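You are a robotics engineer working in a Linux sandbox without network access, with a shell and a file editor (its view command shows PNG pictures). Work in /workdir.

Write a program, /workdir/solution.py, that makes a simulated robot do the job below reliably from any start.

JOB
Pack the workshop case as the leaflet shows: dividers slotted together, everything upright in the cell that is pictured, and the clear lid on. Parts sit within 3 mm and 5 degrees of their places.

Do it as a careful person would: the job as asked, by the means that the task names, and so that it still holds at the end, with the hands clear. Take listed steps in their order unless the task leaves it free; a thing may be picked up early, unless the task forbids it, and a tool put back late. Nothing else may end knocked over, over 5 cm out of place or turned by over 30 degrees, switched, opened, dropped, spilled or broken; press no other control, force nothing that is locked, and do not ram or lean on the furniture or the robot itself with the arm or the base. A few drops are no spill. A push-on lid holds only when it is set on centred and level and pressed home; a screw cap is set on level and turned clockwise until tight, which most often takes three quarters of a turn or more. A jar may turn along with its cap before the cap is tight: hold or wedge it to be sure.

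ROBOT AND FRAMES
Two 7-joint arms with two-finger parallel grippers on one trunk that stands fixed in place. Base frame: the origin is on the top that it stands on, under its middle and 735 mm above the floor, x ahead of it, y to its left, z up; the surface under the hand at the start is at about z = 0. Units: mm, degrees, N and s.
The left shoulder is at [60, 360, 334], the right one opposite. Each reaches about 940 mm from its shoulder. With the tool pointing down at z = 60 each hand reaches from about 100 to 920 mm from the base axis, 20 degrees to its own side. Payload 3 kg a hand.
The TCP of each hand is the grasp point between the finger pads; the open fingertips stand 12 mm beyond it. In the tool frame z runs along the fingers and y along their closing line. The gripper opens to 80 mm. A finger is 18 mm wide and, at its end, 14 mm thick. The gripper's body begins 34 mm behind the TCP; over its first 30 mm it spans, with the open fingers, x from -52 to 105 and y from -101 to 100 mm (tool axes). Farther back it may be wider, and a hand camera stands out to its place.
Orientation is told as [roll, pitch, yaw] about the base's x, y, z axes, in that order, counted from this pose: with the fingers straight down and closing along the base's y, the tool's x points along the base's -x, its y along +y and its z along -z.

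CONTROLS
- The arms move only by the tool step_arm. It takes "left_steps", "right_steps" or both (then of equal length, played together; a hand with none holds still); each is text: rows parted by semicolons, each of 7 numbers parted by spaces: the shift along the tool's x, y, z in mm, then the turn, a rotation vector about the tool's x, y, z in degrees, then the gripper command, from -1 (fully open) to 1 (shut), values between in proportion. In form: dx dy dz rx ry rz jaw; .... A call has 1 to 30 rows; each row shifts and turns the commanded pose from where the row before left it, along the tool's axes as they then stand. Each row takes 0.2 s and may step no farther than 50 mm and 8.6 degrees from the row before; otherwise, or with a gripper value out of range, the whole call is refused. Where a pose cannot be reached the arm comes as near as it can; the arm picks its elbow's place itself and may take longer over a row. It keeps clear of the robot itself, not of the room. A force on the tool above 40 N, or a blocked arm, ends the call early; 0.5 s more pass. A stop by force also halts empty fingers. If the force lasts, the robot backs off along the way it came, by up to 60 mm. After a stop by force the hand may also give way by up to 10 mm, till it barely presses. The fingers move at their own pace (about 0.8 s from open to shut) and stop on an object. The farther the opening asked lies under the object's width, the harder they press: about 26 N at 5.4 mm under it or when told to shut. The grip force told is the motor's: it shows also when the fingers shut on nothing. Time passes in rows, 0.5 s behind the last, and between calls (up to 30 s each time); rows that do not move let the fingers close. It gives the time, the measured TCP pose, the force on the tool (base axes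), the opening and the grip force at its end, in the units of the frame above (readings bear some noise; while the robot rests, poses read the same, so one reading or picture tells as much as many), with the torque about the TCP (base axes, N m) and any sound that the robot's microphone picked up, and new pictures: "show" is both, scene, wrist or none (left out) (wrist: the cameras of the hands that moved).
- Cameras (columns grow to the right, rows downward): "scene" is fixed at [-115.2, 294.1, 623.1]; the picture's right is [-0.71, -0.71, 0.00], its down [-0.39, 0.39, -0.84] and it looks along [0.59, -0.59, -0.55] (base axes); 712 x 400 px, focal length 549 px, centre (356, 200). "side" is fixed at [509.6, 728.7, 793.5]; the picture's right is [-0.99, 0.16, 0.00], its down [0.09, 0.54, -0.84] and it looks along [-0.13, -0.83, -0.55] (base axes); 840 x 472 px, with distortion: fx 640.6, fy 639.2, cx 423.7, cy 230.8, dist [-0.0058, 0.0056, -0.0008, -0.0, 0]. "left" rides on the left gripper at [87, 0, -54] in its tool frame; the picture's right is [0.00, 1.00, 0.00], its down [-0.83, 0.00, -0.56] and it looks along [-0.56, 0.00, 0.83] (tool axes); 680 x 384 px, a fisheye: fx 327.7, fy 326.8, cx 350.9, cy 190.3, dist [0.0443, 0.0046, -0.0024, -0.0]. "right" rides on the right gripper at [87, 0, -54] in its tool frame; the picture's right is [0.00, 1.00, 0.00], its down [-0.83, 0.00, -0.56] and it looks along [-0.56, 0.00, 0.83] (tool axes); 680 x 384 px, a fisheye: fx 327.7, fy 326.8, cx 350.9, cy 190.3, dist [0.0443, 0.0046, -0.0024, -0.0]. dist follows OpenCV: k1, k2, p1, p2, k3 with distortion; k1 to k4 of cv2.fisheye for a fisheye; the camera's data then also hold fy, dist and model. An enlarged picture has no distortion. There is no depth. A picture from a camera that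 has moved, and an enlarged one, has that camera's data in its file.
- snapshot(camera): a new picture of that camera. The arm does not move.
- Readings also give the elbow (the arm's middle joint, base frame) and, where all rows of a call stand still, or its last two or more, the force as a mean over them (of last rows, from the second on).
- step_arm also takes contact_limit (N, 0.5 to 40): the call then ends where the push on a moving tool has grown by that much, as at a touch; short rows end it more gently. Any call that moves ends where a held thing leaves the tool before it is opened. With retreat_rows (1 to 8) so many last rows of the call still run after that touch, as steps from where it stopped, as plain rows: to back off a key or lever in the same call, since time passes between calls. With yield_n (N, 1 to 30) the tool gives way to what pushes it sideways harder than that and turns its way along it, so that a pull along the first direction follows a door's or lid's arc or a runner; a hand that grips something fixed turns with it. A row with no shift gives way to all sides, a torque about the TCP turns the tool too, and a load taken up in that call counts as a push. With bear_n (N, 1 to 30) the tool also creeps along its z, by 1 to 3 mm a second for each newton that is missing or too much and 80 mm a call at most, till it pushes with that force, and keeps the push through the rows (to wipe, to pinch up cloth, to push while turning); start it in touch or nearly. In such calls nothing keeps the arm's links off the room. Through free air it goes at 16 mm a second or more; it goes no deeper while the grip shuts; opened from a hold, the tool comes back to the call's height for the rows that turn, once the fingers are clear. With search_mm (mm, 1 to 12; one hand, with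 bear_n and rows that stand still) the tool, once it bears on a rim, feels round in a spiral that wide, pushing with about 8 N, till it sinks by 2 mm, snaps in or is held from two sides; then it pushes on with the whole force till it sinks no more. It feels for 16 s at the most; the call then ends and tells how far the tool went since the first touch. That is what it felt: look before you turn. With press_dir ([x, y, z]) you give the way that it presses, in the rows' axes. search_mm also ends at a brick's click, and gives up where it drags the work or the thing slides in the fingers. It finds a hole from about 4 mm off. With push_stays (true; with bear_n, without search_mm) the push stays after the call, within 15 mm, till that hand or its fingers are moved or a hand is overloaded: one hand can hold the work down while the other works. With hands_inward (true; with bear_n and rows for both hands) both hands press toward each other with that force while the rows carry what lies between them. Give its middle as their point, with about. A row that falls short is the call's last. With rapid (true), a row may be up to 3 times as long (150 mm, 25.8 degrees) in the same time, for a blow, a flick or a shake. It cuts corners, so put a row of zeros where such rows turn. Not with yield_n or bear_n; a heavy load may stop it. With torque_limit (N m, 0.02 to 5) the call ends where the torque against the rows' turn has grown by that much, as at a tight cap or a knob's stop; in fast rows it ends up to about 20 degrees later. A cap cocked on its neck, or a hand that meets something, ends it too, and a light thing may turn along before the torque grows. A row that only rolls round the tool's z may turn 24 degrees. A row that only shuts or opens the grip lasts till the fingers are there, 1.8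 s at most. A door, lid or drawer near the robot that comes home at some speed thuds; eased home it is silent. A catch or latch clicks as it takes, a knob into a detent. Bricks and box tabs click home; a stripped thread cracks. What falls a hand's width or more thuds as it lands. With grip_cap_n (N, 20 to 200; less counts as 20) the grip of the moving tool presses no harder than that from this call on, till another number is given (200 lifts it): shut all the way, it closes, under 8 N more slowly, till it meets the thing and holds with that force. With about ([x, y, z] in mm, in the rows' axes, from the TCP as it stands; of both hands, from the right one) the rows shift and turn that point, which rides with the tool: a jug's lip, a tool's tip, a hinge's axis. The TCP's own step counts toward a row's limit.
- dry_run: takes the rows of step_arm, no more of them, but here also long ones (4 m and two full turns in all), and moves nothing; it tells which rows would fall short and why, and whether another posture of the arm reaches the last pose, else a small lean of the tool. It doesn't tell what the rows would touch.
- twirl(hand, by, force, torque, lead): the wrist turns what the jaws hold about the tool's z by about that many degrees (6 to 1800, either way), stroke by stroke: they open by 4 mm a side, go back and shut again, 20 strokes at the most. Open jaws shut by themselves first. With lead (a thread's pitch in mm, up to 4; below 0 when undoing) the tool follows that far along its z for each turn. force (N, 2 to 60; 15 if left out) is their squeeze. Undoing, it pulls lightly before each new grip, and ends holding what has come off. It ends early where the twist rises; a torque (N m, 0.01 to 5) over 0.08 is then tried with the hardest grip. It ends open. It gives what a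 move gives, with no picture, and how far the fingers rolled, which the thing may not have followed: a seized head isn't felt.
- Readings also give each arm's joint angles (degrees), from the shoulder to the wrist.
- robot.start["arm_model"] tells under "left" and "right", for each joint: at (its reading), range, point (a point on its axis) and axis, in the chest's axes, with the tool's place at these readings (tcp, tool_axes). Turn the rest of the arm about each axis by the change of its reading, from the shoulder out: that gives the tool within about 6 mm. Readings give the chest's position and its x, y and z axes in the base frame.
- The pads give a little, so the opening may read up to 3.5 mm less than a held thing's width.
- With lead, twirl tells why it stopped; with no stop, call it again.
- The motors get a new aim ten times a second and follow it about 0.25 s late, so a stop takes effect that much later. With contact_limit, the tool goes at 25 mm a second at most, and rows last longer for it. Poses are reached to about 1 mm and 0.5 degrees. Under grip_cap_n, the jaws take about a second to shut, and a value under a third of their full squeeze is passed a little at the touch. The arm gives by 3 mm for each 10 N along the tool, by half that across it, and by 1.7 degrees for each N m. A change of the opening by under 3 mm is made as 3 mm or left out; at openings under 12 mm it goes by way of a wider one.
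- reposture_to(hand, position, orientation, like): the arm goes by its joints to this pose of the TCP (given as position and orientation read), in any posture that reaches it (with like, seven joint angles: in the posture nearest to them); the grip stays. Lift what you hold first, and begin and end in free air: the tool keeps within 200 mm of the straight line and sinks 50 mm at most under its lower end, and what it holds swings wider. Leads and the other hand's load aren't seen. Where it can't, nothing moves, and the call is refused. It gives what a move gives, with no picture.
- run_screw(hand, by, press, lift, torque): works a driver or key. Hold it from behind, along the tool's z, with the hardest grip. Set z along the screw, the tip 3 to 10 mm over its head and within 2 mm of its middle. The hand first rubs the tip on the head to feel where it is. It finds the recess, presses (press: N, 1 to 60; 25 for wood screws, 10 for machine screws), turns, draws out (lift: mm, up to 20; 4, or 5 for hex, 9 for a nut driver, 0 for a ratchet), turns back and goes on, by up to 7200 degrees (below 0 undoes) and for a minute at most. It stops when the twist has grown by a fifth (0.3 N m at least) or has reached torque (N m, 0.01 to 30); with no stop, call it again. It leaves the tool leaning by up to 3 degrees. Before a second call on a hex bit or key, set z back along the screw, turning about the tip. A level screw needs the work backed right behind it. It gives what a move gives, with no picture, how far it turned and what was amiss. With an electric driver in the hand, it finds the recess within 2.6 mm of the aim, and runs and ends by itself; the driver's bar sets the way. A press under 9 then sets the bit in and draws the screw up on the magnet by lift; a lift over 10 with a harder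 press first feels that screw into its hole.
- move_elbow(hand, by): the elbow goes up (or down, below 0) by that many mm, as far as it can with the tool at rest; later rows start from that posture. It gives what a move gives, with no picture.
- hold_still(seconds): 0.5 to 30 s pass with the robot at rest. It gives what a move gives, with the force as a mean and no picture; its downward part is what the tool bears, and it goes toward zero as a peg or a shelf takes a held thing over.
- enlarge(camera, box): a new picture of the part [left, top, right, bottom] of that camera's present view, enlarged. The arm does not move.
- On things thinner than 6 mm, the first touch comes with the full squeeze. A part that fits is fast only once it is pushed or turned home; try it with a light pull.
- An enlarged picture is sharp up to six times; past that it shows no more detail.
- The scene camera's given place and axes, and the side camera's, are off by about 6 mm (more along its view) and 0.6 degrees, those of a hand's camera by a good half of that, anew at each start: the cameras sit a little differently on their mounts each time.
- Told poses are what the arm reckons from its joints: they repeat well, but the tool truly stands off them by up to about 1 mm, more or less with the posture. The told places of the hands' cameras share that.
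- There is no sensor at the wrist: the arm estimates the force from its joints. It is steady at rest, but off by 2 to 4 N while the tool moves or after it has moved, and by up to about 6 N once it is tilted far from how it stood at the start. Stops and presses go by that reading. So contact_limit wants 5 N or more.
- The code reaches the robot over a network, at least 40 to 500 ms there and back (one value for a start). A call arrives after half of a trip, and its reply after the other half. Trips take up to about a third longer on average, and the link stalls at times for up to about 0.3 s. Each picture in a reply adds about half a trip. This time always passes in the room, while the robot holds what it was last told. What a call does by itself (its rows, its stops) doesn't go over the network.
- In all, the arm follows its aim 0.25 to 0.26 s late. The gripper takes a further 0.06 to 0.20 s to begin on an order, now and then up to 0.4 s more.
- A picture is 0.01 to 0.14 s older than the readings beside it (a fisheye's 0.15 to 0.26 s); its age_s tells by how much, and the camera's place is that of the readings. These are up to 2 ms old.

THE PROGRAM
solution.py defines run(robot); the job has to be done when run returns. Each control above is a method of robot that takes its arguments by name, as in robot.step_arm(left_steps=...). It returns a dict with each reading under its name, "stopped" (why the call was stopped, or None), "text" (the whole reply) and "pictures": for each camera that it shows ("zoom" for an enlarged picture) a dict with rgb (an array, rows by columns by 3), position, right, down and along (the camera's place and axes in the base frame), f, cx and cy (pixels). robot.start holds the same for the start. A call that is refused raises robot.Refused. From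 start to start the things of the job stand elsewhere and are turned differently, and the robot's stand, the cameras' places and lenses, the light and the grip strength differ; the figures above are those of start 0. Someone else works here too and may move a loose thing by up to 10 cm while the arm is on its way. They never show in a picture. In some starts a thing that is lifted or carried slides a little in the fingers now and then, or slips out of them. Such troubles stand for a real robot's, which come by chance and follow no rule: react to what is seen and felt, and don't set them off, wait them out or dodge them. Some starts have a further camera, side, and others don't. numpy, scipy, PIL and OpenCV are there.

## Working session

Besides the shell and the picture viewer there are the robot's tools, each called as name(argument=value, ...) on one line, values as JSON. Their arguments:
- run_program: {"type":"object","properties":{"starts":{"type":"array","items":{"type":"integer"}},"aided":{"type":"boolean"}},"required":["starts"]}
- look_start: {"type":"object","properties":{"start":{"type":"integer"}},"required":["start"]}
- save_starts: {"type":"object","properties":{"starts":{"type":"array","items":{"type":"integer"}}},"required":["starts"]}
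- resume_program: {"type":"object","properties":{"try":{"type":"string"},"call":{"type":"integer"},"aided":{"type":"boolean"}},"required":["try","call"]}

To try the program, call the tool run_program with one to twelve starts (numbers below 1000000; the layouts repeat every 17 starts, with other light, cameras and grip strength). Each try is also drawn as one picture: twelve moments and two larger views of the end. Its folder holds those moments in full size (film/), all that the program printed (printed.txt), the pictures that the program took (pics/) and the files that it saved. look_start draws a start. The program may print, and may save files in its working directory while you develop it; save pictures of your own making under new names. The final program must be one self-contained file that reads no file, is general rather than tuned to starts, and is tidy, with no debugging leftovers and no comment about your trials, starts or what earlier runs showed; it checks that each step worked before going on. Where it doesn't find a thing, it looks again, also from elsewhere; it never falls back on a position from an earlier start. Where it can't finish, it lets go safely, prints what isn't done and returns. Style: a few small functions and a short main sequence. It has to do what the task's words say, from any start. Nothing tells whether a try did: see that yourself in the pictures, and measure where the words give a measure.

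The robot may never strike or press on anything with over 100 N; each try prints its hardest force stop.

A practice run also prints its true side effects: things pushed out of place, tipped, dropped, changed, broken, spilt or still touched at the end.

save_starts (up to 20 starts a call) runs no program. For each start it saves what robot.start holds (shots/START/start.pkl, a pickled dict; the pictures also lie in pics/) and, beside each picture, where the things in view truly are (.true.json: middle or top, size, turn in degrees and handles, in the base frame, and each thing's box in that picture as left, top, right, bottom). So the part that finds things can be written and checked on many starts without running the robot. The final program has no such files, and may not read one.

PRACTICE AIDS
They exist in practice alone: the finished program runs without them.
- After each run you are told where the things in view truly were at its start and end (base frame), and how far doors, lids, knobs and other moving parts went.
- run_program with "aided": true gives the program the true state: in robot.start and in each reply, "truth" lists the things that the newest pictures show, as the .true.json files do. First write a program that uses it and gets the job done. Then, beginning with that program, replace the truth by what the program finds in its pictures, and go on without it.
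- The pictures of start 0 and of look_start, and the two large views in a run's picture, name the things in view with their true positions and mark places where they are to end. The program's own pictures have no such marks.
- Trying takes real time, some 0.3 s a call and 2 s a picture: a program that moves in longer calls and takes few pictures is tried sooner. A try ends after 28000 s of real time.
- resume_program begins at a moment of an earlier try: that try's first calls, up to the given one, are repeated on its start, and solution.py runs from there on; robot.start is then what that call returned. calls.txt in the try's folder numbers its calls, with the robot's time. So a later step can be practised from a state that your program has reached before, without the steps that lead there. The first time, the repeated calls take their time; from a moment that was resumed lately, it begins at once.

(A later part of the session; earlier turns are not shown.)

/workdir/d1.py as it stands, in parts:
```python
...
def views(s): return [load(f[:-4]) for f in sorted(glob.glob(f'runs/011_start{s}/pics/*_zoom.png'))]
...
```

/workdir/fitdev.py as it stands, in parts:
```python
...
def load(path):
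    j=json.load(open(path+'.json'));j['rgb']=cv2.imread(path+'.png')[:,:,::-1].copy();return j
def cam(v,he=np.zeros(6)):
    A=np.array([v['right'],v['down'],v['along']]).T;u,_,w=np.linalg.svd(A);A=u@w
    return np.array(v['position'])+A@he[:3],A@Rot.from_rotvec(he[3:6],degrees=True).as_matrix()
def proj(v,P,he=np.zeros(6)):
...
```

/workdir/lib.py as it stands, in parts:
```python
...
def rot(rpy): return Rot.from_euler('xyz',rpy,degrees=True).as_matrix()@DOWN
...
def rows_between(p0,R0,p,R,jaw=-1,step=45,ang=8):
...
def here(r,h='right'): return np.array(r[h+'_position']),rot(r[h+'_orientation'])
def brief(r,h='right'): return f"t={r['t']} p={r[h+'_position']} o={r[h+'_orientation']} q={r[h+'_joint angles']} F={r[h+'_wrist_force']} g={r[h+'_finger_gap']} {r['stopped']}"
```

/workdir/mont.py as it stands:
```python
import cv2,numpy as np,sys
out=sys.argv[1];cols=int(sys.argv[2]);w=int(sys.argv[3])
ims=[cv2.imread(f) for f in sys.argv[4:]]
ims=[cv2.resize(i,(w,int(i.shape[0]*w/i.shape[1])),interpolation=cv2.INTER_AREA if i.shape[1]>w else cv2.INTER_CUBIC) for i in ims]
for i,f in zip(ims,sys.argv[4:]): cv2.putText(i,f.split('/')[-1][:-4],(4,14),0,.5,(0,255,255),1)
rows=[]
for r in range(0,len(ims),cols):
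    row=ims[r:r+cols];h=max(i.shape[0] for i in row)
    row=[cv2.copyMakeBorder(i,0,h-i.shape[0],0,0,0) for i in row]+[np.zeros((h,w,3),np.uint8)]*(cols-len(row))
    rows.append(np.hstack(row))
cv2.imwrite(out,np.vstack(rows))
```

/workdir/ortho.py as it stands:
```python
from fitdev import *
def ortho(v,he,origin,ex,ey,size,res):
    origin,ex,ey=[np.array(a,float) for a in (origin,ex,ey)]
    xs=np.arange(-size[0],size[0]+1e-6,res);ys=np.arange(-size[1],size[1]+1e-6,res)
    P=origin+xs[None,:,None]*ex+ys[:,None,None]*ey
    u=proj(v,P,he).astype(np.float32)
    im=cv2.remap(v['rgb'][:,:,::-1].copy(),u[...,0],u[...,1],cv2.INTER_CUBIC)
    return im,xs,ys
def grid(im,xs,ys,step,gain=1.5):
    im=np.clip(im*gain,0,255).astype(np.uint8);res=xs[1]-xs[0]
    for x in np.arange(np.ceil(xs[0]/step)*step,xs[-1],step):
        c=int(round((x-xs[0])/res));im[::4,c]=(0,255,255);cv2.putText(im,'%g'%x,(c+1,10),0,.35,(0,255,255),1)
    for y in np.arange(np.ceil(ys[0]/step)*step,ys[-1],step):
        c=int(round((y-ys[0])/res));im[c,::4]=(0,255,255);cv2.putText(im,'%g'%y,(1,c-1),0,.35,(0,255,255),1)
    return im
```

View /workdir/v/a.png

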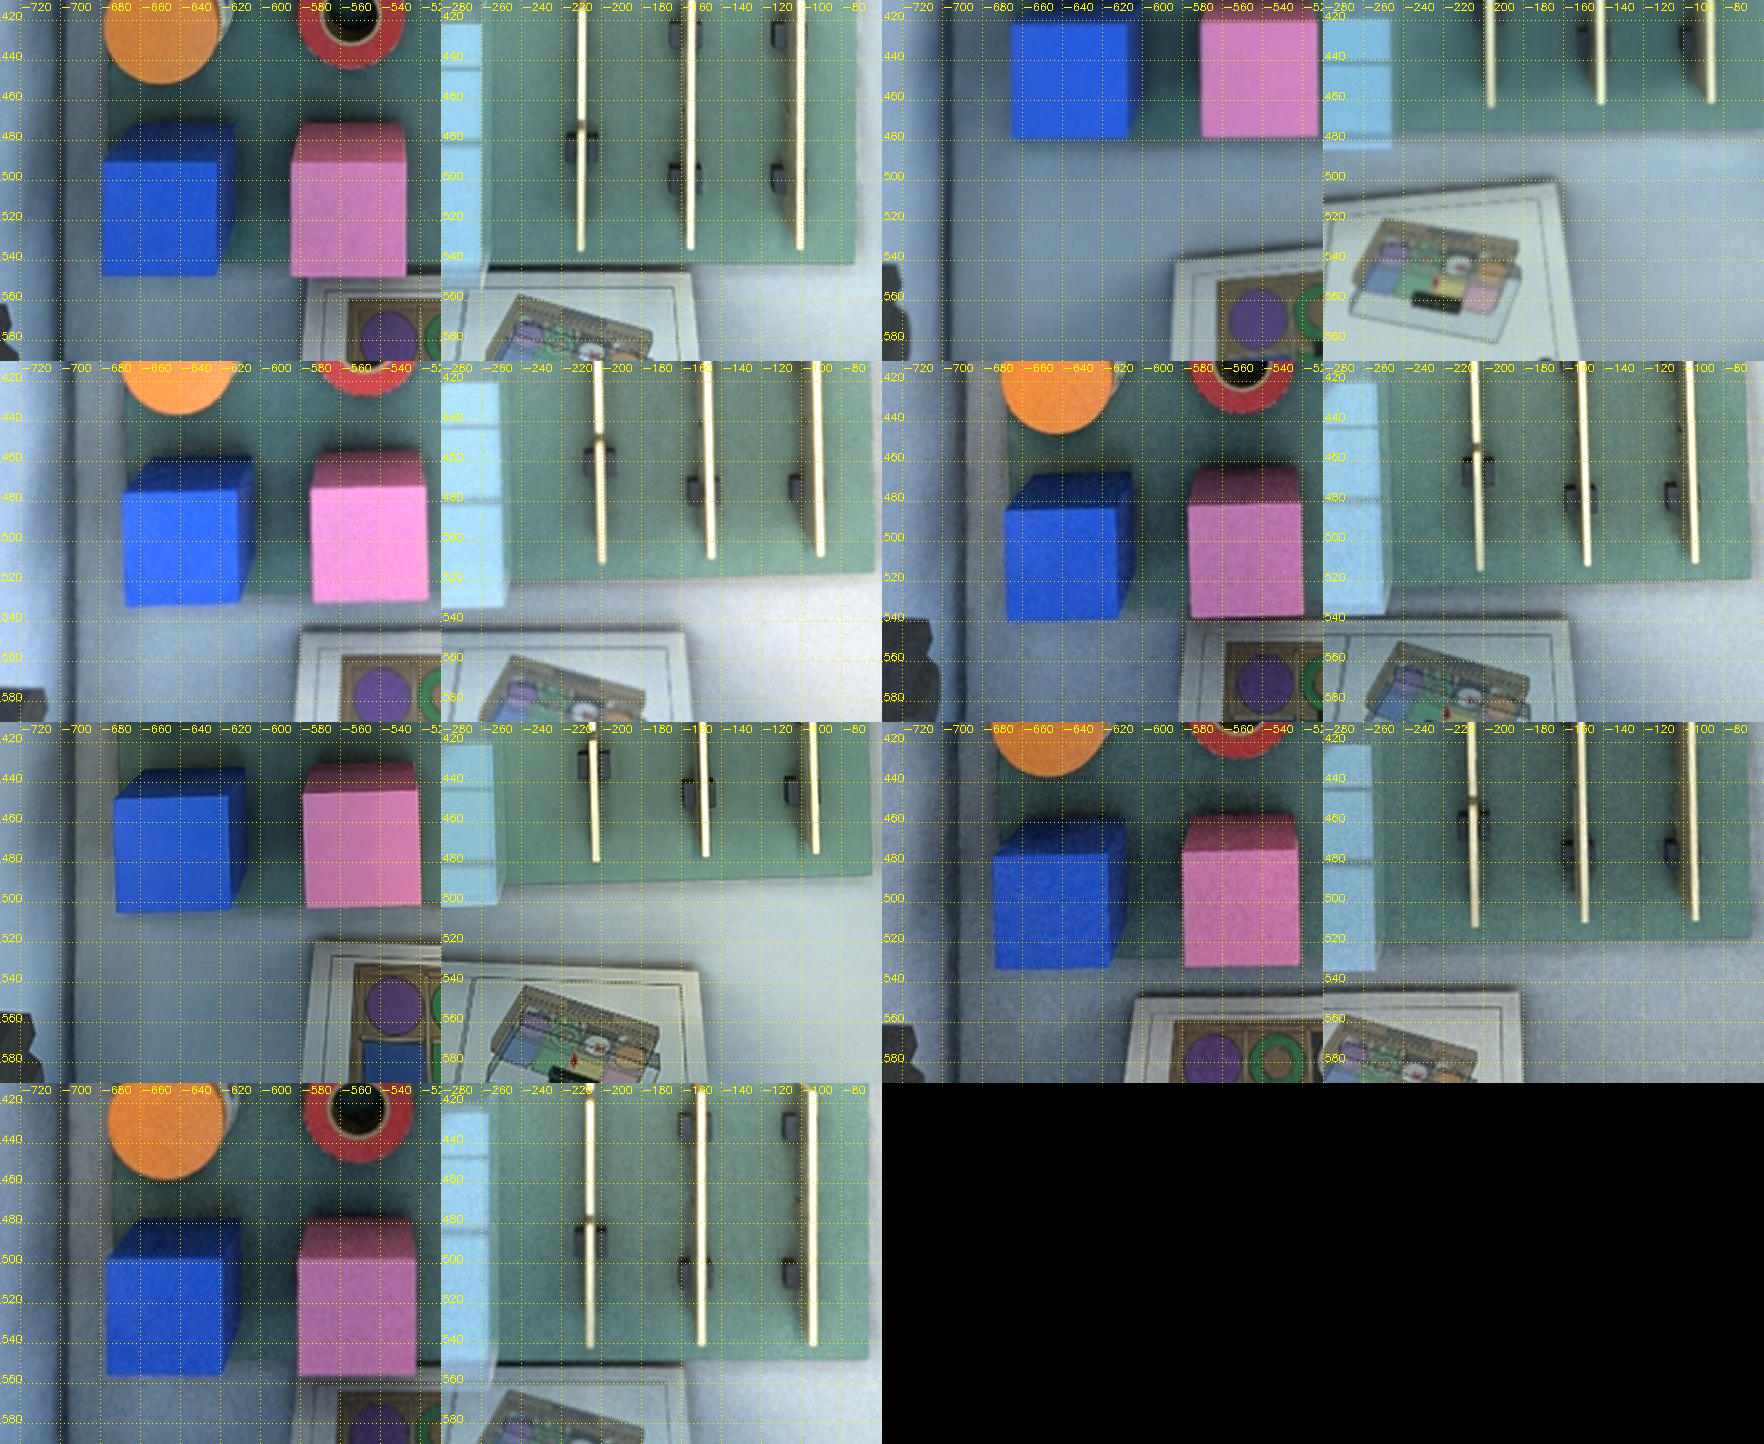

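```bash
cd /workdir; cat > body.py <<'EOF'
def run(robot):
    C={h:list(here(robot.start,h)) for h in ('left','right')}
    def go(h,p,o,jaw=-1,step=45,**kw):
        rows=rows_between(*C[h],p,rot(o),jaw,step)
        r=robot.step_arm(**{h+'_steps':';'.join(rows)},**kw);C[h]=[np.array(p,float),rot(o)]
        if r['stopped'] or kw:
            print(p,o,brief(r,h)[:330]);r=robot.hold_still(seconds=.5);print('   ',brief(r,h));C[h]=list(here(r,h))
        return r
    def z(h,box):
        robot.hold_still(seconds=.5);robot.enlarge(camera=h,box=box)
    h='right'
    go('left',[400,250,360],[0,0,0])
    go(h,[400,-560,200],[0,0,0]);go(h,[400,-580,120],[0,0,0]);go(h,[400,-620,120],[0,0,0],step=2,contact_limit=6)
    go(h,[400,-540,150],[0,0,0]);go(h,[400,-540,150],[0,0,-90]);go(h,[400,-625,100],[0,0,-90]);go(h,[400,-670,100],[0,0,-90],step=2,contact_limit=6)
    go(h,[400,-500,170],[0,0,-90]);go(h,[400,-500,170],[0,0,0]);go(h,[380,-500,170],[0,35,90]);go(h,[380,-615,110],[0,35,90]);go(h,[380,-660,110],[0,35,90],step=2,contact_limit=6)
    go(h,[380,-500,170],[0,35,90]);go(h,[380,-400,170],[0,15,0]);go(h,[335,-370,100],[0,15,0],1)
    go(h,[335,-370,60],[0,15,0],1);go(h,[335,-370,10],[0,15,0],1,step=2,contact_limit=6)
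    go(h,[335,-370,100],[0,15,0],1);go(h,[364.5,-350,100],[0,15,0],1);go(h,[364.5,-350,70],[0,15,0],1);go(h,[364.5,-350,30],[0,15,0],1,step=2,contact_limit=6)
    go(h,[364.5,-350,120],[0,15,0],1)
    go(h,[400,-250,120],[0,10,90]);z(h,[200,180,500,200])
    go(h,[400,-250,120],[0,35,0]);go(h,[400,-205,60],[0,35,0]);z(h,[250,180,450,200])
EOF
cat lib.py body.py > solution.py
```

```text
(no output)
```

run_program(starts=[6], aided=true)

```text
start 6: the program ran to its end; ended at 66 s after 35 calls; force stops 0; side effects: none; picture: runs/012_start6/film.png
truly, at the start (base frame, mm): workshop case middle [307.0, -370.0, 25.0], turned -90.0 degrees; long divider middle [402.0, -205.0, 22.0], turned 0.0 degrees; short divider middle [457.0, -155.0, 22.0], turned 0.0 degrees; short divider middle [457.0, -105.0, 22.0], turned 0.0 degrees; short divider middle [322.0, -155.0, 22.0], turned 0.0 degrees; pink note cube middle [492.0, -550.0, 31.0], turned -90.0 degrees; yellow note cube middle [327.0, -632.0, 31.0], turned -90.0 degrees; green note cube middle [242.0, -550.0, 31.0], turned -90.0 degrees; blue note cube middle [492.0, -632.0, 31.0], turned -90.0 degrees; pin tub middle [409.0, -632.0, 31.0], turned -90.0 degrees; timer middle [327.0, -550.0, 28.0], turned -90.0 degrees; magnet tub middle [232.0, -102.0, 31.0], turned -90.0 degrees; red sticker roll middle [409.0, -550.0, 19.0], turned -90.0 degrees; green sticker roll middle [242.0, -632.0, 19.0], turned -90.0 degrees; clear lid middle [467.0, -370.0, 37.0], turned -90.0 degrees; blue ink cartridge middle [487.0, 15.0, 60.0], turned -90.0 degrees
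truly, at the end (base frame, mm): workshop case middle [307.0, -370.0, 25.0], turned -90.0 degrees; long divider middle [402.0, -205.0, 22.0], turned 0.0 degrees; short divider middle [457.0, -155.0, 22.0], turned 0.0 degrees; short divider middle [457.0, -105.0, 22.0], turned 0.0 degrees; short divider middle [322.0, -155.0, 22.0], turned 0.0 degrees; pink note cube middle [492.0, -550.0, 31.0], turned -90.0 degrees; yellow note cube middle [327.0, -632.0, 31.0], turned -90.0 degrees; green note cube middle [242.0, -550.0, 31.0], turned -90.0 degrees; blue note cube middle [492.0, -632.0, 31.0], turned -90.0 degrees; pin tub middle [409.0, -632.0, 31.0], turned -90.0 degrees; timer middle [327.0, -550.0, 28.0], turned -90.0 degrees; magnet tub middle [232.0, -102.0, 31.0], turned -90.0 degrees; red sticker roll middle [409.0, -550.0, 19.0], turned -90.0 degrees; green sticker roll middle [242.0, -632.0, 19.0], turned -90.0 degrees; clear lid middle [467.0, -370.0, 37.0], turned -90.0 degrees; green work board middle [367.0, -370.0, 9.0], turned -90.0 degrees
[400, -620, 120] [0, 0, 0] t=8.5 p=[399.7, -599.4, 120.2] o=[-0.1, 0.0, 0.0] q=[-32.9, 2.7, -2.2, 153.6, 0.0, 23.6, -35.1] F=[-1.1, 2.2, 0.5] g=80.1 stopped in row 12 (right hand): the force on the tool changed by as much as was asked; the commanded pose now lies on the row's line, as far along as the tool got
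    t=9.6 p=[399.7, -599.4, 120.2] o=[-0.1, 0.0, 0.0] q=[-32.9, 2.8, -2.2, 153.5, 0.1, 23.7, -35.2] F=[-0.7, 1.3, 0.1] g=80.1 None
[400, -670, 100] [0, 0, -90] t=18.4 p=[400.1, -647.8, 99.4] o=[0.3, -0.1, -89.9] q=[-41.7, 10.0, 1.4, 147.9, -0.3, 21.8, 49.8] F=[-2.6, 1.5, -0.5] g=80.1 stopped in row 14 (right hand): the force on the tool changed by as much as was asked; the commanded pose now lies on the row's line, as far along as the tool got
    t=19.5 p=[400.1, -647.8, 99.4] o=[0.3, 0.0, -89.9] q=[-41.7, 10.0, 1.4, 147.9, -0.2, 21.9, 49.7] F=[-2.4, 1.2, -0.6] g=80.1 None
[380, -660, 110] [0, 35, 90] t=33.9 p=[381.0, -649.9, 109.7] o=[0.4, 34.9, 90.2] q=[-33.4, 6.8, -7.2, 150.4, -92.3, 25.3, -43.3] F=[1.5, -0.7, 1.0] g=80.1 stopped in row 21 (right hand): the force on the tool changed by as much as was asked; the commanded pose now lies on the row's line, as far along as the tool got
    t=35.1 p=[381.0, -649.7, 109.8] o=[0.4, 34.8, 90.2] q=[-33.4, 6.8, -7.2, 150.4, -92.1, 25.2, -43.5] F=[1.5, -1.2, 0.6] g=80.1 None
[335, -370, 10] [0, 15, 0] t=47.0 p=[335.4, -370.6, 28.0] o=[0.1, 15.2, 0.1] q=[-9.2, 10.7, 5.6, 165.8, -6.1, 18.7, 2.4] F=[0.1, -0.9, 1.9] g=0.0 stopped in row 18 (right hand): the force on the tool changed by as much as was asked; the commanded pose now lies on the row's line, as far along as the tool got
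    t=48.1 p=[335.5, -370.7, 28.0] o=[0.1, 15.2, 0.1] q=[-9.2, 10.7, 5.6, 165.8, -6.1, 18.7, 2.4] F=[0.0, -1.1, 1.3] g=0.0 None
[364.5, -350, 30] [0, 15, 0] t=53.4 p=[364.6, -350.4, 55.1] o=[0.0, 14.9, -0.4] q=[-8.1, 6.6, 9.1, 162.4, -1.4, 26.0, 2.8] F=[-1.5, 0.1, 2.1] g=0.0 stopped in row 10 (right hand): the force on the tool changed by as much as was asked; the commanded pose now lies on the row's line, as far along as the tool got
    t=54.5 p=[364.6, -350.4, 55.1] o=[0.1, 14.9, -0.4] q=[-8.1, 6.6, 9.1, 162.4, -1.4, 26.0, 2.8] F=[-1.5, 0.2, 1.8] g=0.0 None
```

```bash
cd /workdir; python3 mont.py v/a.png 2 800 runs/012_start6/pics/*_zoom.png; python3 - <<'EOF'
from ortho import *
import glob
v=load(sorted(glob.glob('runs/012_start6/pics/*_zoom.png'))[0][:-4])
im,xs,ys=ortho(v,np.zeros(6),(402,-206.5,25),(1,0,0),(0,0,-1),(80,25),.1);a=grid(im,xs,ys,5)
b=cv2.imread('v/a.png');cv2.imwrite('v/a.png',np.vstack([b,a[:,:1600]]))
EOF
```

```text
(no output)
```

View /workdir/v/a.png

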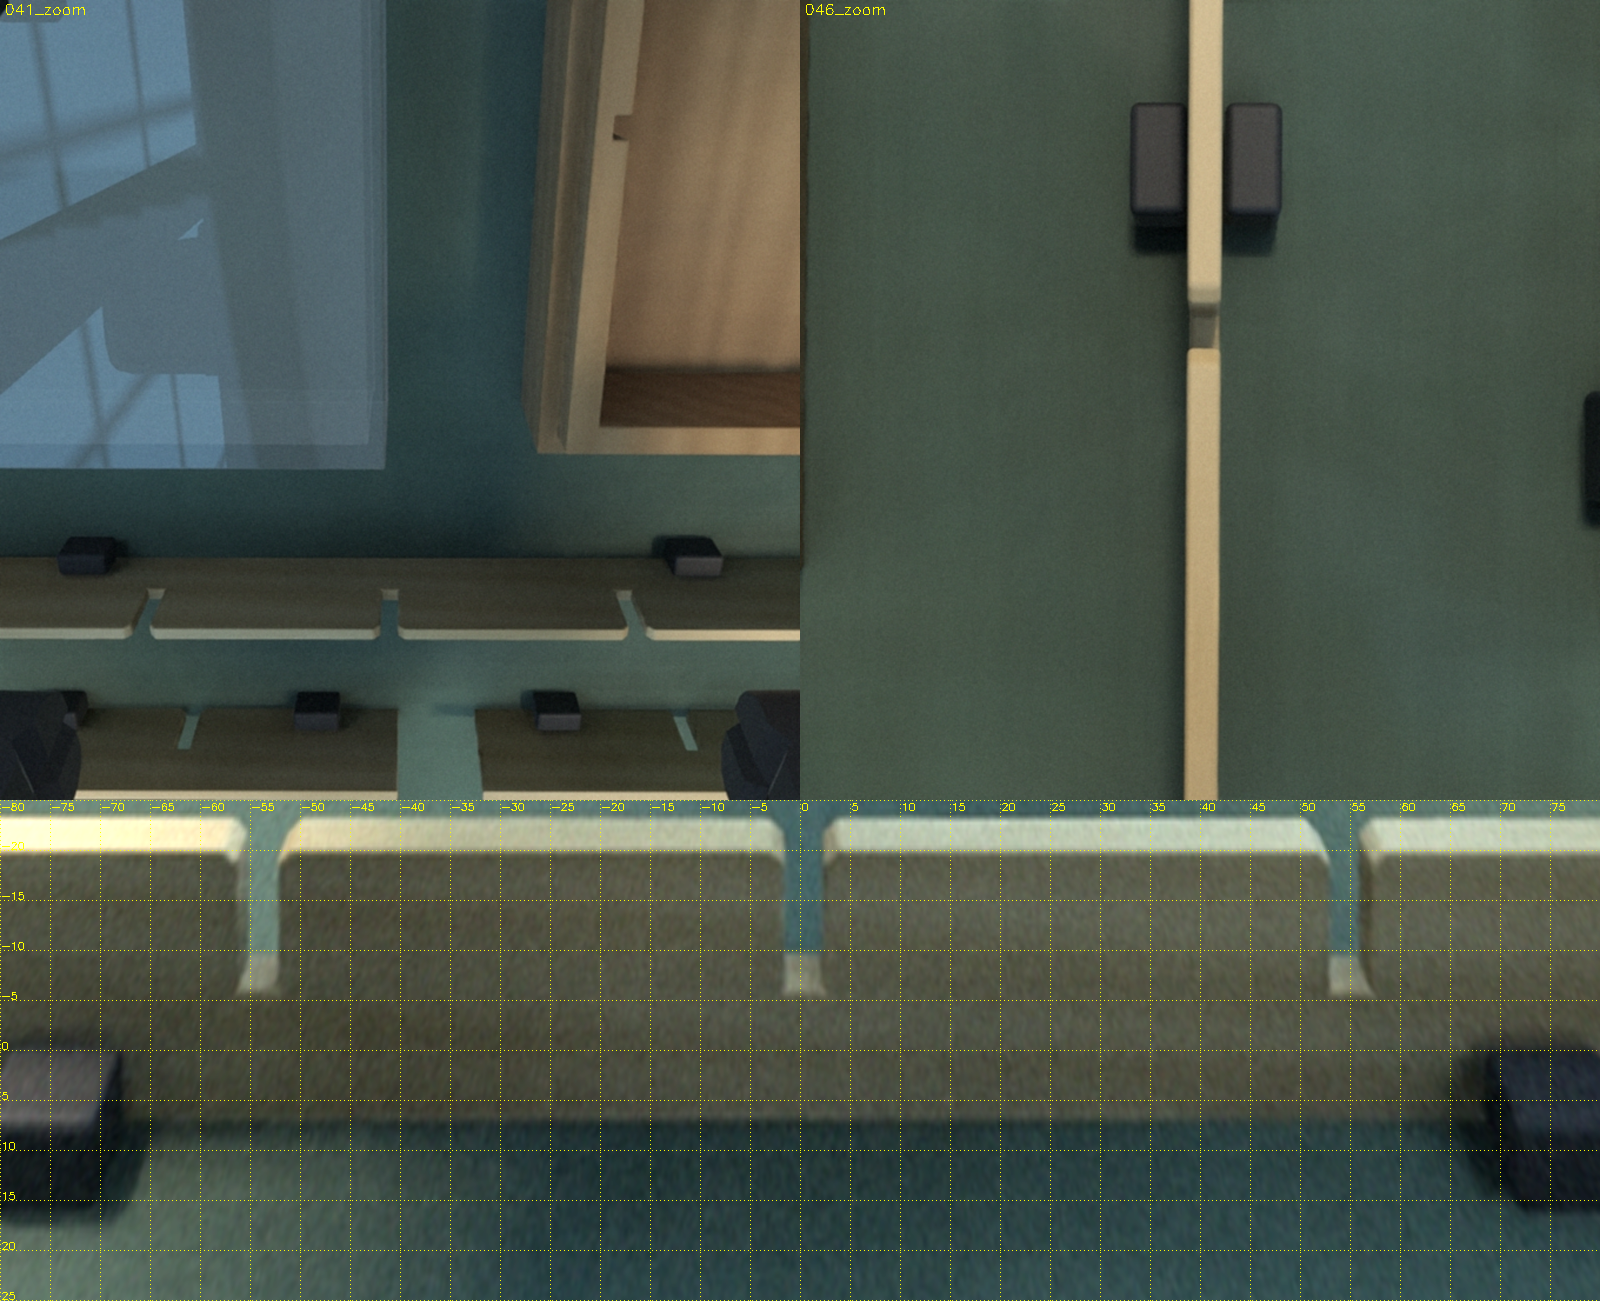

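```bash
mkdir -p /workdir/src; cd /workdir; cat > src/1_things.py <<'EOF'
"""Pack the workshop case as its leaflet shows.

Lengths are in mm, angles in degrees, poses are 4x4 matrices in the base frame.
Things are found by fitting their outlines to pictures from the hand cameras.
"""
from itertools import product

import cv2
import numpy as np
from numpy.linalg import inv, norm
from scipy import fft
from scipy.ndimage import gaussian_filter1d
from scipy.optimize import least_squares
from scipy.spatial.transform import Rotation

BOARD = 8           # height of the work board
CASE_DEPTH = 28     # from the case's rim down to its floor
PITCH = 56          # from one cell to the next
DOWN = np.diag([-1., 1., -1., 1.])


class Trouble(Exception):
    """A step did not work."""


# ---------------------------------------------------------------- geometry

def frame(x=0, y=0, z=0, roll=0, lean=0, yaw=0):
    pose = np.eye(4)
    pose[:3, :3] = Rotation.from_euler('xyz', [roll, lean, yaw], degrees=True).as_matrix()
    pose[:3, 3] = x, y, z
    return pose


def figures(pose):
    """The six numbers from which frame() builds this pose."""
    return np.r_[pose[:3, 3], Rotation.from_matrix(pose[:3, :3]).as_euler('xyz', degrees=True)]


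def apply(pose, points):
    return points @ np.swapaxes(pose[..., :3, :3], -1, -2) + pose[..., None, :3, 3]


def raised(pose, by):
    return frame(z=by) @ pose


# ---------------------------------------------------------------- things

def line(start, end, normal, count):
    """Points of an edge, each with the direction that leads off the thing's face."""
    share = (np.arange(count)[:, None] + .5) / count
    return np.c_[(1 - share) * start + share * end, np.tile(normal, (count, 1))]


def rectangle(length, width, x=0, z=0, out=1, spacing=3):
    a, b = length / 2, width / 2
    along, across = max(3, int(length / spacing)), max(3, int(width / spacing))
    keep = min(a - 1.5, a * .95), max(b - 1.5, b * .5)
    return np.vstack([edge for s in (-1, 1) for edge in (
        line((x - keep[0], s * b, z), (x + keep[0], s * b, z), (0, s * out, 0), along),
        line((x + s * a, -keep[1], z), (x + s * a, keep[1], z), (s * out, 0, 0), across))])


def circle(diameter, out=1):
    angle = np.radians(np.arange(0, 360, 6))
    radial = np.c_[np.cos(angle), np.sin(angle), 0 * angle]
    return np.c_[radial * diameter / 2, radial * out]


def hue(degrees, saturation):
    """A tint: turns a picture into a map in which faces of this colour are bright."""
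    def tint(rgb):
        h, s, v = cv2.split(cv2.cvtColor(rgb, cv2.COLOR_RGB2HSV))
        off = np.abs((h - degrees + 180) % 360 - 180)
        return v * np.clip(2 - off / 14, 0, 1) * np.clip(5 * s / saturation - 3, 0, 1)
    return tint


def blend(*weights):
    return lambda rgb: rgb @ np.float32(weights)


class Thing:
    """A rigid thing. Its pose is the middle of its top, with x along its length.

    blocks: its solid parts as (x, y, length, width, top, corner radius, slope).
    step:   the turn between two ways of gripping it.
    """

    def __init__(self, name, size, tint, edges, step, blocks=None, offsets=(0,), depths=(12,)):
        self.name, self.size, self.tint, self.edges, self.step = name, size, tint, edges, step
        self.round = step < 90
        self.blocks = blocks or [(0, 0, *size[:2], 0, size[0] / 2 * self.round, 0)]
        self.offsets, self.depths = offsets, depths
        self.pose = None
        self.place = None


def cell(column, row, top):
    """A pose in the case: columns count from the left, row 1 is the far one, -1 the near one."""
    return frame((column - 1.5) * PITCH, row * PITCH / 2, top - CASE_DEPTH)


def make_case():
    rim = np.vstack([rectangle(232.9, 120.8), rectangle(221, 109, out=-1)])
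    walls = [wall for s in (-1, 1) for wall in (
        (0, s * 59.5, 241, 10, 0, 0, 0), (s * 115.5, 0, 10, 129, 0, 0, 0))]
    return Thing('case', (241, 129, 34), blend(1, .3, -.3), rim, 180, walls)


def make_parts():
    """What goes into the case, in the leaflet's order, each with its place in the case."""
    def divider(name, length, pieces, offsets):
        edges = np.vstack([rectangle(b - a, 3, (a + b) / 2, spacing=1.5) for a, b in pieces])
        return Thing(name, (length, 3, 28), blend(1, .3, -.3), edges, 180, None, offsets, (16,))

    def cube(name, tint):
        return Thing(name, (50, 50, 46), tint, rectangle(50, 50), 90, None, (0, 8, -8))

    def tub(name, tint):
        return Thing(name, (50, 50, 45), tint, circle(50), 15)

    def roll(name, tint):
        edges = np.vstack([circle(49.6), circle(28.5, out=-1)[::2]])
        return Thing(name, (50, 50, 22), tint, edges, 15, depths=(8,))

    notched = [(-113, -58.5), (-53.5, -2.5), (2.5, 53.5), (58.5, 113)]
    lid = Thing('lid', (80, 14, 57), blend(-.3, -.5, -.2), rectangle(78, 12, spacing=1.5), 180,
                [(0, 0, 80, 14, 0, 0, 0), (0, 0, 241, 129, -24, 0, 0)], (0, 14, 28, -14, -28), (18,))
    plan = [
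        (divider('long divider', 226, notched, (0, 28, 56, 84)), frame()),
        *[(divider('short divider', 114, [(-57, 57)], (22, 28, 36, -28)), frame(x, yaw=90))
          for x in (-PITCH, 0, PITCH)],
        (cube('pink cube', hue(320, .3)), cell(0, 1, 46)),
        (cube('yellow cube', hue(57, .65)), cell(1, 1, 46)),
        (cube('green cube', hue(147, .68)), cell(2, 1, 46)),
        (cube('blue cube', hue(223, .72)), cell(3, 1, 46)),
        (Thing('timer', (50, 50, 40), blend(0, .5, .5), circle(40), 90, None, (0, 8, -8)), cell(1, -1, 40)),
        (tub('pin tub', hue(26, .66)), cell(0, -1, 45)),
        (roll('red roll', hue(358, .55)), cell(2, -1, 22)),
        (tub('magnet tub', hue(262, .42)), cell(3, -1, 45)),
        (roll('green roll', hue(147, .68)), cell(2, -1, 44)),
        (lid, frame(z=49))]
    for part, place in plan:
        part.place = place
    return [part for part, _ in plan]


def make_leaflet():
    """The leaflet leans back from its foot, whose middle is its pose; x leads away from the robot."""
    slope = np.tan(np.radians(70))
    foot = line((0, -205, 0), (0, 205, 0), (-1, 0, 0), 80)
    sides = [line((z / slope - 6, s * 210, z), (z / slope + 6, s * 210, z), (0, s, 0), 8)
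             for z in (25, 55, 85) for s in (-1, 1)]
    return Thing('leaflet', (0, 420, -BOARD), blend(1.5, .5, -1.5), np.vstack([foot, *sides]), 360,
                 [(51, 0, 102, 420, 140, 0, slope), (152, 0, 100, 420, 280, 0, 0)])
EOF
cat > src/2_vision.py <<'EOF'


# ---------------------------------------------------------------- vision

def camera_pose(picture):
    pose = frame(*picture['position'])
    axes = np.c_[picture['right'], picture['down'], picture['along']]
    pose[:3, :3] = Rotation.from_matrix(axes).as_matrix()
    return pose


class View:
    """A picture without distortion, and where its camera stood."""

    def __init__(self, picture, mount):
        self.camera = camera_pose(picture) @ mount
        self.rgb = cv2.GaussianBlur(np.float32(picture['rgb']) / 255, (0, 0), .6)
        self.f, self.centre = picture['f'], np.array([picture['cx'], picture['cy']])

    def project(self, points):
        """The pixels of these points, and how many pixels a millimetre spans there."""
        local = (points - self.camera[:3, 3]) @ self.camera[:3, :3]
        scale = self.f / np.maximum(local[..., 2], 1)
        return self.centre + local[..., :2] * scale[..., None], scale

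    def shows(self, pixels):
        return np.all((pixels > 4) & (pixels < np.array(self.rgb.shape[1::-1]) - 5), axis=-1)

    def edges(self, thing, pose, window):
        """Near each edge point of the thing: the innermost place where its tint falls off."""
        points, normals = apply(pose, thing.edges[:, :3]), thing.edges[:, 3:] @ pose[:3, :3].T
        pixels, scale = self.project(points)
        along = self.project(points + np.cross(pose[:3, 2], normals))[0] - pixels
        along /= norm(along, axis=1, keepdims=True) + 1e-9
        across = along[:, ::-1] * (1, -1)
        across *= np.sign(np.sum((self.project(points + normals)[0] - pixels) * across, 1))[:, None]
        limit = np.clip(window * scale, 1.5, 40)
        steps = np.arange(-limit.max() - 4, limit.max() + 4, .5)
        tint = thing.tint(self.rgb)
        probes = pixels[:, None] + steps[:, None] * across[:, None]
        profile = np.mean([sample(tint, probes + k * along[:, None]) for k in (-1.5, 0, 1.5)], 0)
        fall = -gaussian_filter1d(profile, 1.6, axis=1, order=1)
        before, here, after = fall[:, :-2], fall[:, 1:-1], fall[:, 2:]
        peak = (here >= before) & (here > after) & (np.abs(steps[1:-1]) < limit[:, None])
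        peak &= (here > .002) & (here > .35 * np.max(here * peak, axis=1, keepdims=True))
        first = np.arange(len(points)), peak.argmax(1)
        bend = np.minimum((before - 2 * here + after)[first], -1e-9)
        offset = steps[1:-1][first[1]] + .25 * (before - after)[first] / bend
        seen = self.shows(pixels)
        return pixels + offset[:, None] * across, across, seen & peak.any(1), seen


def sample(image, pixels):
    return cv2.remap(image, np.float32(pixels), None, cv2.INTER_LINEAR, borderMode=cv2.BORDER_REPLICATE)


def fit(views, thing, pose, slack, window=4):
    """Fit the thing's edges, starting from pose; slack tells how far each of its figures may be off.

    Returns the pose and the share of the edge points in view that agree with it.
    """
    change = np.zeros(6)
    for window in (window, max(window / 2, 1.4), 1.2, .8):
        found = [view.edges(thing, pose @ frame(*change), window) for view in views]

        def gaps(change):
            points = apply(pose @ frame(*change), thing.edges[:, :3])
            parts = []
            for view, (pixels, across, hit, _) in zip(views, found):
                expected, scale = view.project(points[hit])
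                parts.append(np.sum((expected - pixels[hit]) * across[hit], 1) / np.minimum(scale, 3))
            return np.concatenate(parts)

        change = least_squares(lambda c: np.r_[gaps(c) * 5 / window, 2 * c / slack], change,
                               loss='cauchy', x_scale=slack, max_nfev=20).x
    seen = max(sum(f[3].sum() for f in found), len(thing.edges) / 3)
    return pose @ frame(*change), np.sum(np.abs(gaps(change)) < .5) / seen


def depth_inside(block, pose, points):
    """How far the points lie inside a block's outline, and how high its top is at each."""
    x, y, length, width, top, radius, slope = block
    yaw = np.arctan2(pose[1, 0], pose[0, 0])
    dx, dy = points[..., 0] - pose[0, 3], points[..., 1] - pose[1, 3]
    u, v = dx * np.cos(yaw) + dy * np.sin(yaw) - x, dy * np.cos(yaw) - dx * np.sin(yaw) - y
    outside = np.hypot(np.maximum(np.abs(u) - length / 2 + radius, 0),
                       np.maximum(np.abs(v) - width / 2 + radius, 0))
    return radius - outside, pose[2, 3] + top + slope * u


def outline_field(views, thing, grid, others):
    """The direction, as a complex number, in which the thing's tint falls off on a level grid."""
    field, nearest = np.zeros(grid.shape[:2], np.complex64), np.full(grid.shape[:2], np.inf)
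    for view in views:
        pixels = view.project(grid)[0]
        plan = cv2.GaussianBlur(sample(thing.tint(view.rgb), pixels), (0, 0), .8)
        dx, dy = np.gradient(-plan)
        distance = norm(grid - view.camera[:3, 3], axis=-1)
        better = view.shows(pixels) & (distance < nearest)
        field[better] = ((dx + 1j * dy) / (np.hypot(dx, dy) + .015))[better]
        nearest[better] = distance[better]
    for other in others:
        field[depth_inside((0, 0, *other.size[:2], 0, 0, 0), other.pose, grid)[0] > -3] = 0
    return field


def search(views, thing, middle, span, others=(), yaws=None, top=None):
    """The level pose within span of the middle at which the thing's outline matches best."""
    radius = norm(thing.edges[:, :2], axis=1).max()
    if yaws is None:
        yaws = [0] if thing.round else np.arange(0, thing.step, min(5, 90 / radius))
    top = BOARD + thing.size[2] if top is None else top
    span = np.broadcast_to(span, 2).astype(int)
    xs, ys = (m + fft.ifftshift(np.arange(n) - n // 2) for m, n in
              zip(middle, [fft.next_fast_len(int(2 * (s + radius + 3))) for s in span]))
    spectra = {}
    for z in np.unique(thing.edges[:, 2]):
        grid = np.stack(np.meshgrid(np.sort(xs), np.sort(ys), top + z, indexing='ij'), -1)[:, :, 0]
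        spectra[z] = fft.fft2(fft.ifftshift(outline_field(views, thing, grid, others)))
    allowed = np.outer(np.abs(xs - middle[0]) <= span[0], np.abs(ys - middle[1]) <= span[1])
    best, pose = -np.inf, None
    for yaw in yaws:
        total = 0
        for z, spectrum in spectra.items():
            edges = thing.edges[thing.edges[:, 2] == z]
            points, normals = (edges[:, [0, 3]] + 1j * edges[:, [1, 4]]).T * np.exp(1j * np.radians(yaw))
            kernel = np.zeros_like(spectrum)
            np.add.at(kernel, (np.int_(points.real.round()), np.int_(points.imag.round())), normals)
            total = total + spectrum * fft.fft2(kernel).conj()
        score = fft.ifft2(total).real * allowed / len(thing.edges)
        i, j = np.unravel_index(score.argmax(), score.shape)
        if score[i, j] > best:
            best, pose = score[i, j], frame(xs[i], ys[j], top, yaw=yaw)
    return pose, best
EOF
cat > t1.py <<'EOF'
import time,sys
exec(open('src/1_things.py').read()+open('src/2_vision.py').read())
from d1 import views,truth
np.set_printoptions(precision=1,suppress=True,linewidth=200)
TN={'case':'workshop case','lid':'clear lid'}
for s in map(int,sys.argv[1:]):
    V=[View(v,np.eye(4)) for v in views(s)];t0=time.time();done=[];out=[]
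    for th in [make_case()]+make_parts():
        p,sc=search(V[:3],th,(350,-370),(200,320),done)
        v=min(V[:3],key=lambda v:norm(v.camera[:2,3]-p[:2,3]))
        q,sup=fit([v],th,p,np.array([5,5,2,.2,.2,5]))
        th.pose=q;done.append(th);f=figures(q)
        out.append('%s (%.0f %.0f %.0f) %.2f/%.2f'%(th.name[:7],f[0],f[1],f[5],sc,sup))
    p,sc=search(V[:3],make_leaflet(),(540,-370),(70,70),[],np.arange(-12,12.1,.5))
    print(s,'%.0fs'%(time.time()-t0),'; '.join(out),'leaflet',figures(p),round(sc,2))
EOF
python3 t1.py 0 1 2 3 4 5 6 7 8 9 10 11
```

```text
0 10s case (308 -373 90) 0.77/0.90; long di (403 -209 -0) 0.90/0.99; short d (324 -159 -0) 0.91/1.00; short d (448 -163 1) 0.91/1.00; short d (458 -109 -0) 0.90/1.00; pink cu (494 -554 90) 0.89/0.91; yellow  (328 -634 90) 0.89/1.00; green c (243 -553 90) 0.85/0.75; blue cu (492 -635 -0) 0.86/0.94; timer (328 -553 9) 0.91/1.00; pin tub (409 -635 0) 0.91/0.78; red rol (411 -554 -0) 0.88/0.90; magnet  (234 -105 -0) 0.93/1.00; green r (245 -633 -0) 0.87/0.87; lid (442 -122 -0) 0.63/0.65 leaflet [ 556.  -366.     0.     0.     0.     0.5] 0.53
1 11s case (244 -364 91) 0.78/0.86; long di (337 -197 1) 0.86/0.52; short d (391 -147 1) 0.89/0.52; short d (391 -98 1) 0.87/0.70; short d (257 -148 1) 0.87/0.88; pink cu (432 -541 91) 0.89/0.92; yellow  (267 -625 90) 0.87/0.73; green c (185 -544 1) 0.64/1.00; blue cu (431 -622 1) 0.86/0.95; timer (268 -543 9) 0.90/1.00; pin tub (350 -625 -0) 0.91/1.00; red rol (349 -542 -0) 0.89/0.99; magnet  (167 -97 0) 0.57/0.64; green r (186 -623 0) 0.86/0.94; lid (384 -113 1) 0.58/0.63 leaflet [ 521.  -373.     0.     0.     0.     5.5] 0.65
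2 10s case (290 -369 91) 0.81/0.88; long di (382 -202 1) 0.89/0.67; short d (310 -160 1) 0.91/0.98; short d (435 -151 1) 0.90/0.61; short d (434 -101 1) 0.89/0.99; pink cu (478 -545 1) 0.91/1.00; yellow  (315 -629 1) 0.90/0.98; green c (230 -550 1) 0.87/1.00; blue cu (479 -627 1) 0.89/0.95; timer (313 -549 9) 0.92/1.00; pin tub (397 -629 0) 0.93/0.95; red rol (394 -547 0) 0.91/0.86; magnet  (210 -103 -0) 0.94/1.00; green r (232 -630 0) 0.88/0.73; lid (423 -115 1) 0.62/0.68 leaflet [ 546. -369.    0.    0.    0.    0.] 0.59
3 10s case (298 -373 92) 0.68/0.89; long di (382 -204 1) 0.86/0.95; short d (303 -161 2) 0.91/0.94; short d (423 -158 2) 0.91/0.92; short d (435 -111 2) 0.90/0.97; pink cu (490 -547 2) 0.86/0.98; yellow  (325 -633 2) 0.89/1.00; green c (238 -554 2) 0.83/0.75; blue cu (491 -630 2) 0.86/0.97; timer (323 -552 -0) 0.92/1.00; pin tub (407 -631 0) 0.91/0.98; red rol (405 -550 0) 0.87/0.82; magnet  (215 -106 -0) 0.91/1.00; green r (242 -635 0) 0.87/0.58; lid (524 -208 90) 0.52/0.92 leaflet [ 540. -368.    0.    0.    0.    0.] 0.55
4 10s case (262 -373 92) 0.77/0.93; long di (352 -205 2) 0.89/0.99; short d (406 -154 2) 0.92/1.00; short d (405 -104 2) 0.90/1.00; short d (271 -158 2) 0.90/1.00; pink cu (453 -548 1) 0.90/1.00; yellow  (291 -633 1) 0.89/1.00; green c (205 -554 2) 0.80/1.00; blue cu (455 -630 2) 0.87/0.95; timer (288 -553 9) 0.90/1.00; pin tub (371 -632 0) 0.92/1.00; red rol (370 -550 0) 0.89/0.91; magnet  (178 -106 0) 0.77/0.78; green r (206 -636 -0) 0.86/0.81; lid (398 -115 2) 0.63/0.73 leaflet [ 527. -363.    0.    0.    0.   -2.] 0.65
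5 10s case (290 -373 91) 0.78/0.90; long di (382 -206 1) 0.88/0.96; short d (436 -155 1) 0.88/1.00; short d (301 -158 1) 0.88/1.00; short d (434 -105 1) 0.87/1.00; pink cu (477 -549 1) 0.90/1.00; yellow  (315 -634 1) 0.88/1.00; green c (228 -554 1) 0.84/0.75; blue cu (479 -631 1) 0.84/0.95; timer (313 -553 9) 0.91/1.00; pin tub (396 -633 0) 0.91/1.00; red rol (395 -551 0) 0.89/0.83; magnet  (210 -106 -0) 0.92/0.73; green r (231 -635 -0) 0.85/0.72; lid (425 -116 1) 0.58/0.69 leaflet [ 546.  -392.     0.     0.     0.     0.5] 0.7
6 10s case (311 -370 90) 0.73/0.87; long di (392 -204 -0) 0.90/0.94; short d (327 -155 -0) 0.91/1.00; short d (461 -105 0) 0.91/1.00; short d (461 -155 0) 0.90/0.96; pink cu (498 -550 1) 0.86/0.89; yellow  (331 -630 0) 0.90/1.00; green c (248 -550 90) 0.81/0.98; blue cu (496 -632 0) 0.85/0.95; timer (331 -550 9) 0.89/1.00; pin tub (413 -632 0) 0.91/1.00; red rol (414 -550 -0) 0.88/0.84; magnet  (236 -102 2) 0.94/1.00; green r (248 -631 0) 0.86/0.69; lid (462 -370 90) 0.66/0.48 leaflet [ 552. -370.    0.    0.    0.    0.] 0.49
7 10s case (303 -371 90) 0.78/0.90; long di (397 -206 -0) 0.89/0.93; short d (443 -160 1) 0.90/1.00; short d (318 -155 -0) 0.90/1.00; short d (453 -106 -0) 0.90/1.00; pink cu (491 -551 90) 0.85/0.91; yellow  (323 -632 -0) 0.89/1.00; green c (240 -550 90) 0.86/1.00; blue cu (487 -633 90) 0.87/0.97; timer (323 -550 0) 0.91/1.00; pin tub (404 -632 0) 0.90/0.83; red rol (405 -551 -0) 0.88/0.92; magnet  (228 -102 -0) 0.93/1.00; green r (239 -630 0) 0.87/0.80; lid (441 -117 -0) 0.60/0.66 leaflet [ 544.  -372.     0.     0.     0.     1.5] 0.52
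8 10s case (305 -371 90) 0.67/0.90; long di (395 -205 -0) 0.90/0.94; short d (321 -155 -0) 0.91/1.00; short d (456 -155 -0) 0.90/1.00; short d (455 -106 0) 0.89/1.00; pink cu (489 -550 -0) 0.90/0.98; yellow  (325 -632 90) 0.89/1.00; green c (240 -550 90) 0.84/0.75; blue cu (491 -633 90) 0.86/0.97; timer (325 -551 9) 0.90/1.00; pin tub (407 -632 0) 0.91/0.78; red rol (407 -551 -0) 0.89/0.72; magnet  (230 -101 -0) 0.93/0.77; green r (241 -632 0) 0.85/0.71; lid (456 -371 90) 0.63/0.48 leaflet [ 546.  -370.     0.     0.     0.    -0.5] 0.56
9 10s case (307 -371 90) 0.81/0.89; long di (402 -206 -0) 0.91/0.52; short d (322 -156 -0) 0.91/0.97; short d (457 -157 -0) 0.90/0.61; short d (456 -107 -0) 0.90/0.99; pink cu (488 -552 -0) 0.91/1.00; yellow  (326 -632 -0) 0.89/0.98; green c (242 -551 89) 0.86/0.73; blue cu (490 -633 -0) 0.87/0.94; timer (327 -551 9) 0.92/1.00; pin tub (408 -634 0) 0.92/0.95; red rol (408 -552 0) 0.90/0.74; magnet  (232 -103 -0) 0.94/1.00; green r (244 -630 0) 0.86/0.71; lid (458 -372 90) 0.64/0.48 leaflet [ 545. -372.    0.    0.    0.    0.] 0.55
10 11s case (311 -369 90) 0.74/0.90; long di (405 -204 0) 0.90/0.87; short d (326 -154 0) 0.90/1.00; short d (461 -154 0) 0.90/0.98; short d (460 -105 0) 0.89/1.00; pink cu (494 -549 0) 0.89/1.00; yellow  (331 -630 0) 0.89/1.00; green c (246 -549 90) 0.82/0.75; blue cu (496 -631 90) 0.85/0.94; timer (331 -549 9) 0.90/1.00; pin tub (412 -631 0) 0.91/0.97; red rol (413 -549 0) 0.88/0.81; magnet  (236 -101 -0) 0.93/1.00; green r (247 -630 0) 0.85/0.64; lid (463 -369 90) 0.63/0.49 leaflet [ 551.  -369.     0.     0.     0.    -0.5] 0.5
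11 10s case (308 -371 90) 0.82/0.91; long di (403 -205 0) 0.93/0.99; short d (451 -158 1) 0.93/1.00; short d (323 -155 0) 0.92/1.00; short d (458 -105 0) 0.92/1.00; pink cu (492 -550 0) 0.93/1.00; yellow  (328 -632 0) 0.93/1.00; green c (243 -550 0) 0.89/0.75; blue cu (494 -633 90) 0.90/0.94; timer (328 -551 0) 0.94/1.00; pin tub (409 -632 0) 0.94/0.75; red rol (411 -551 -0) 0.92/0.81; magnet  (233 -102 -0) 0.95/1.00; green r (244 -632 0) 0.90/0.74; lid (458 -370 90) 0.65/0.48 leaflet [ 544. -370.    0.    0.    0.    0.] 0.6
```

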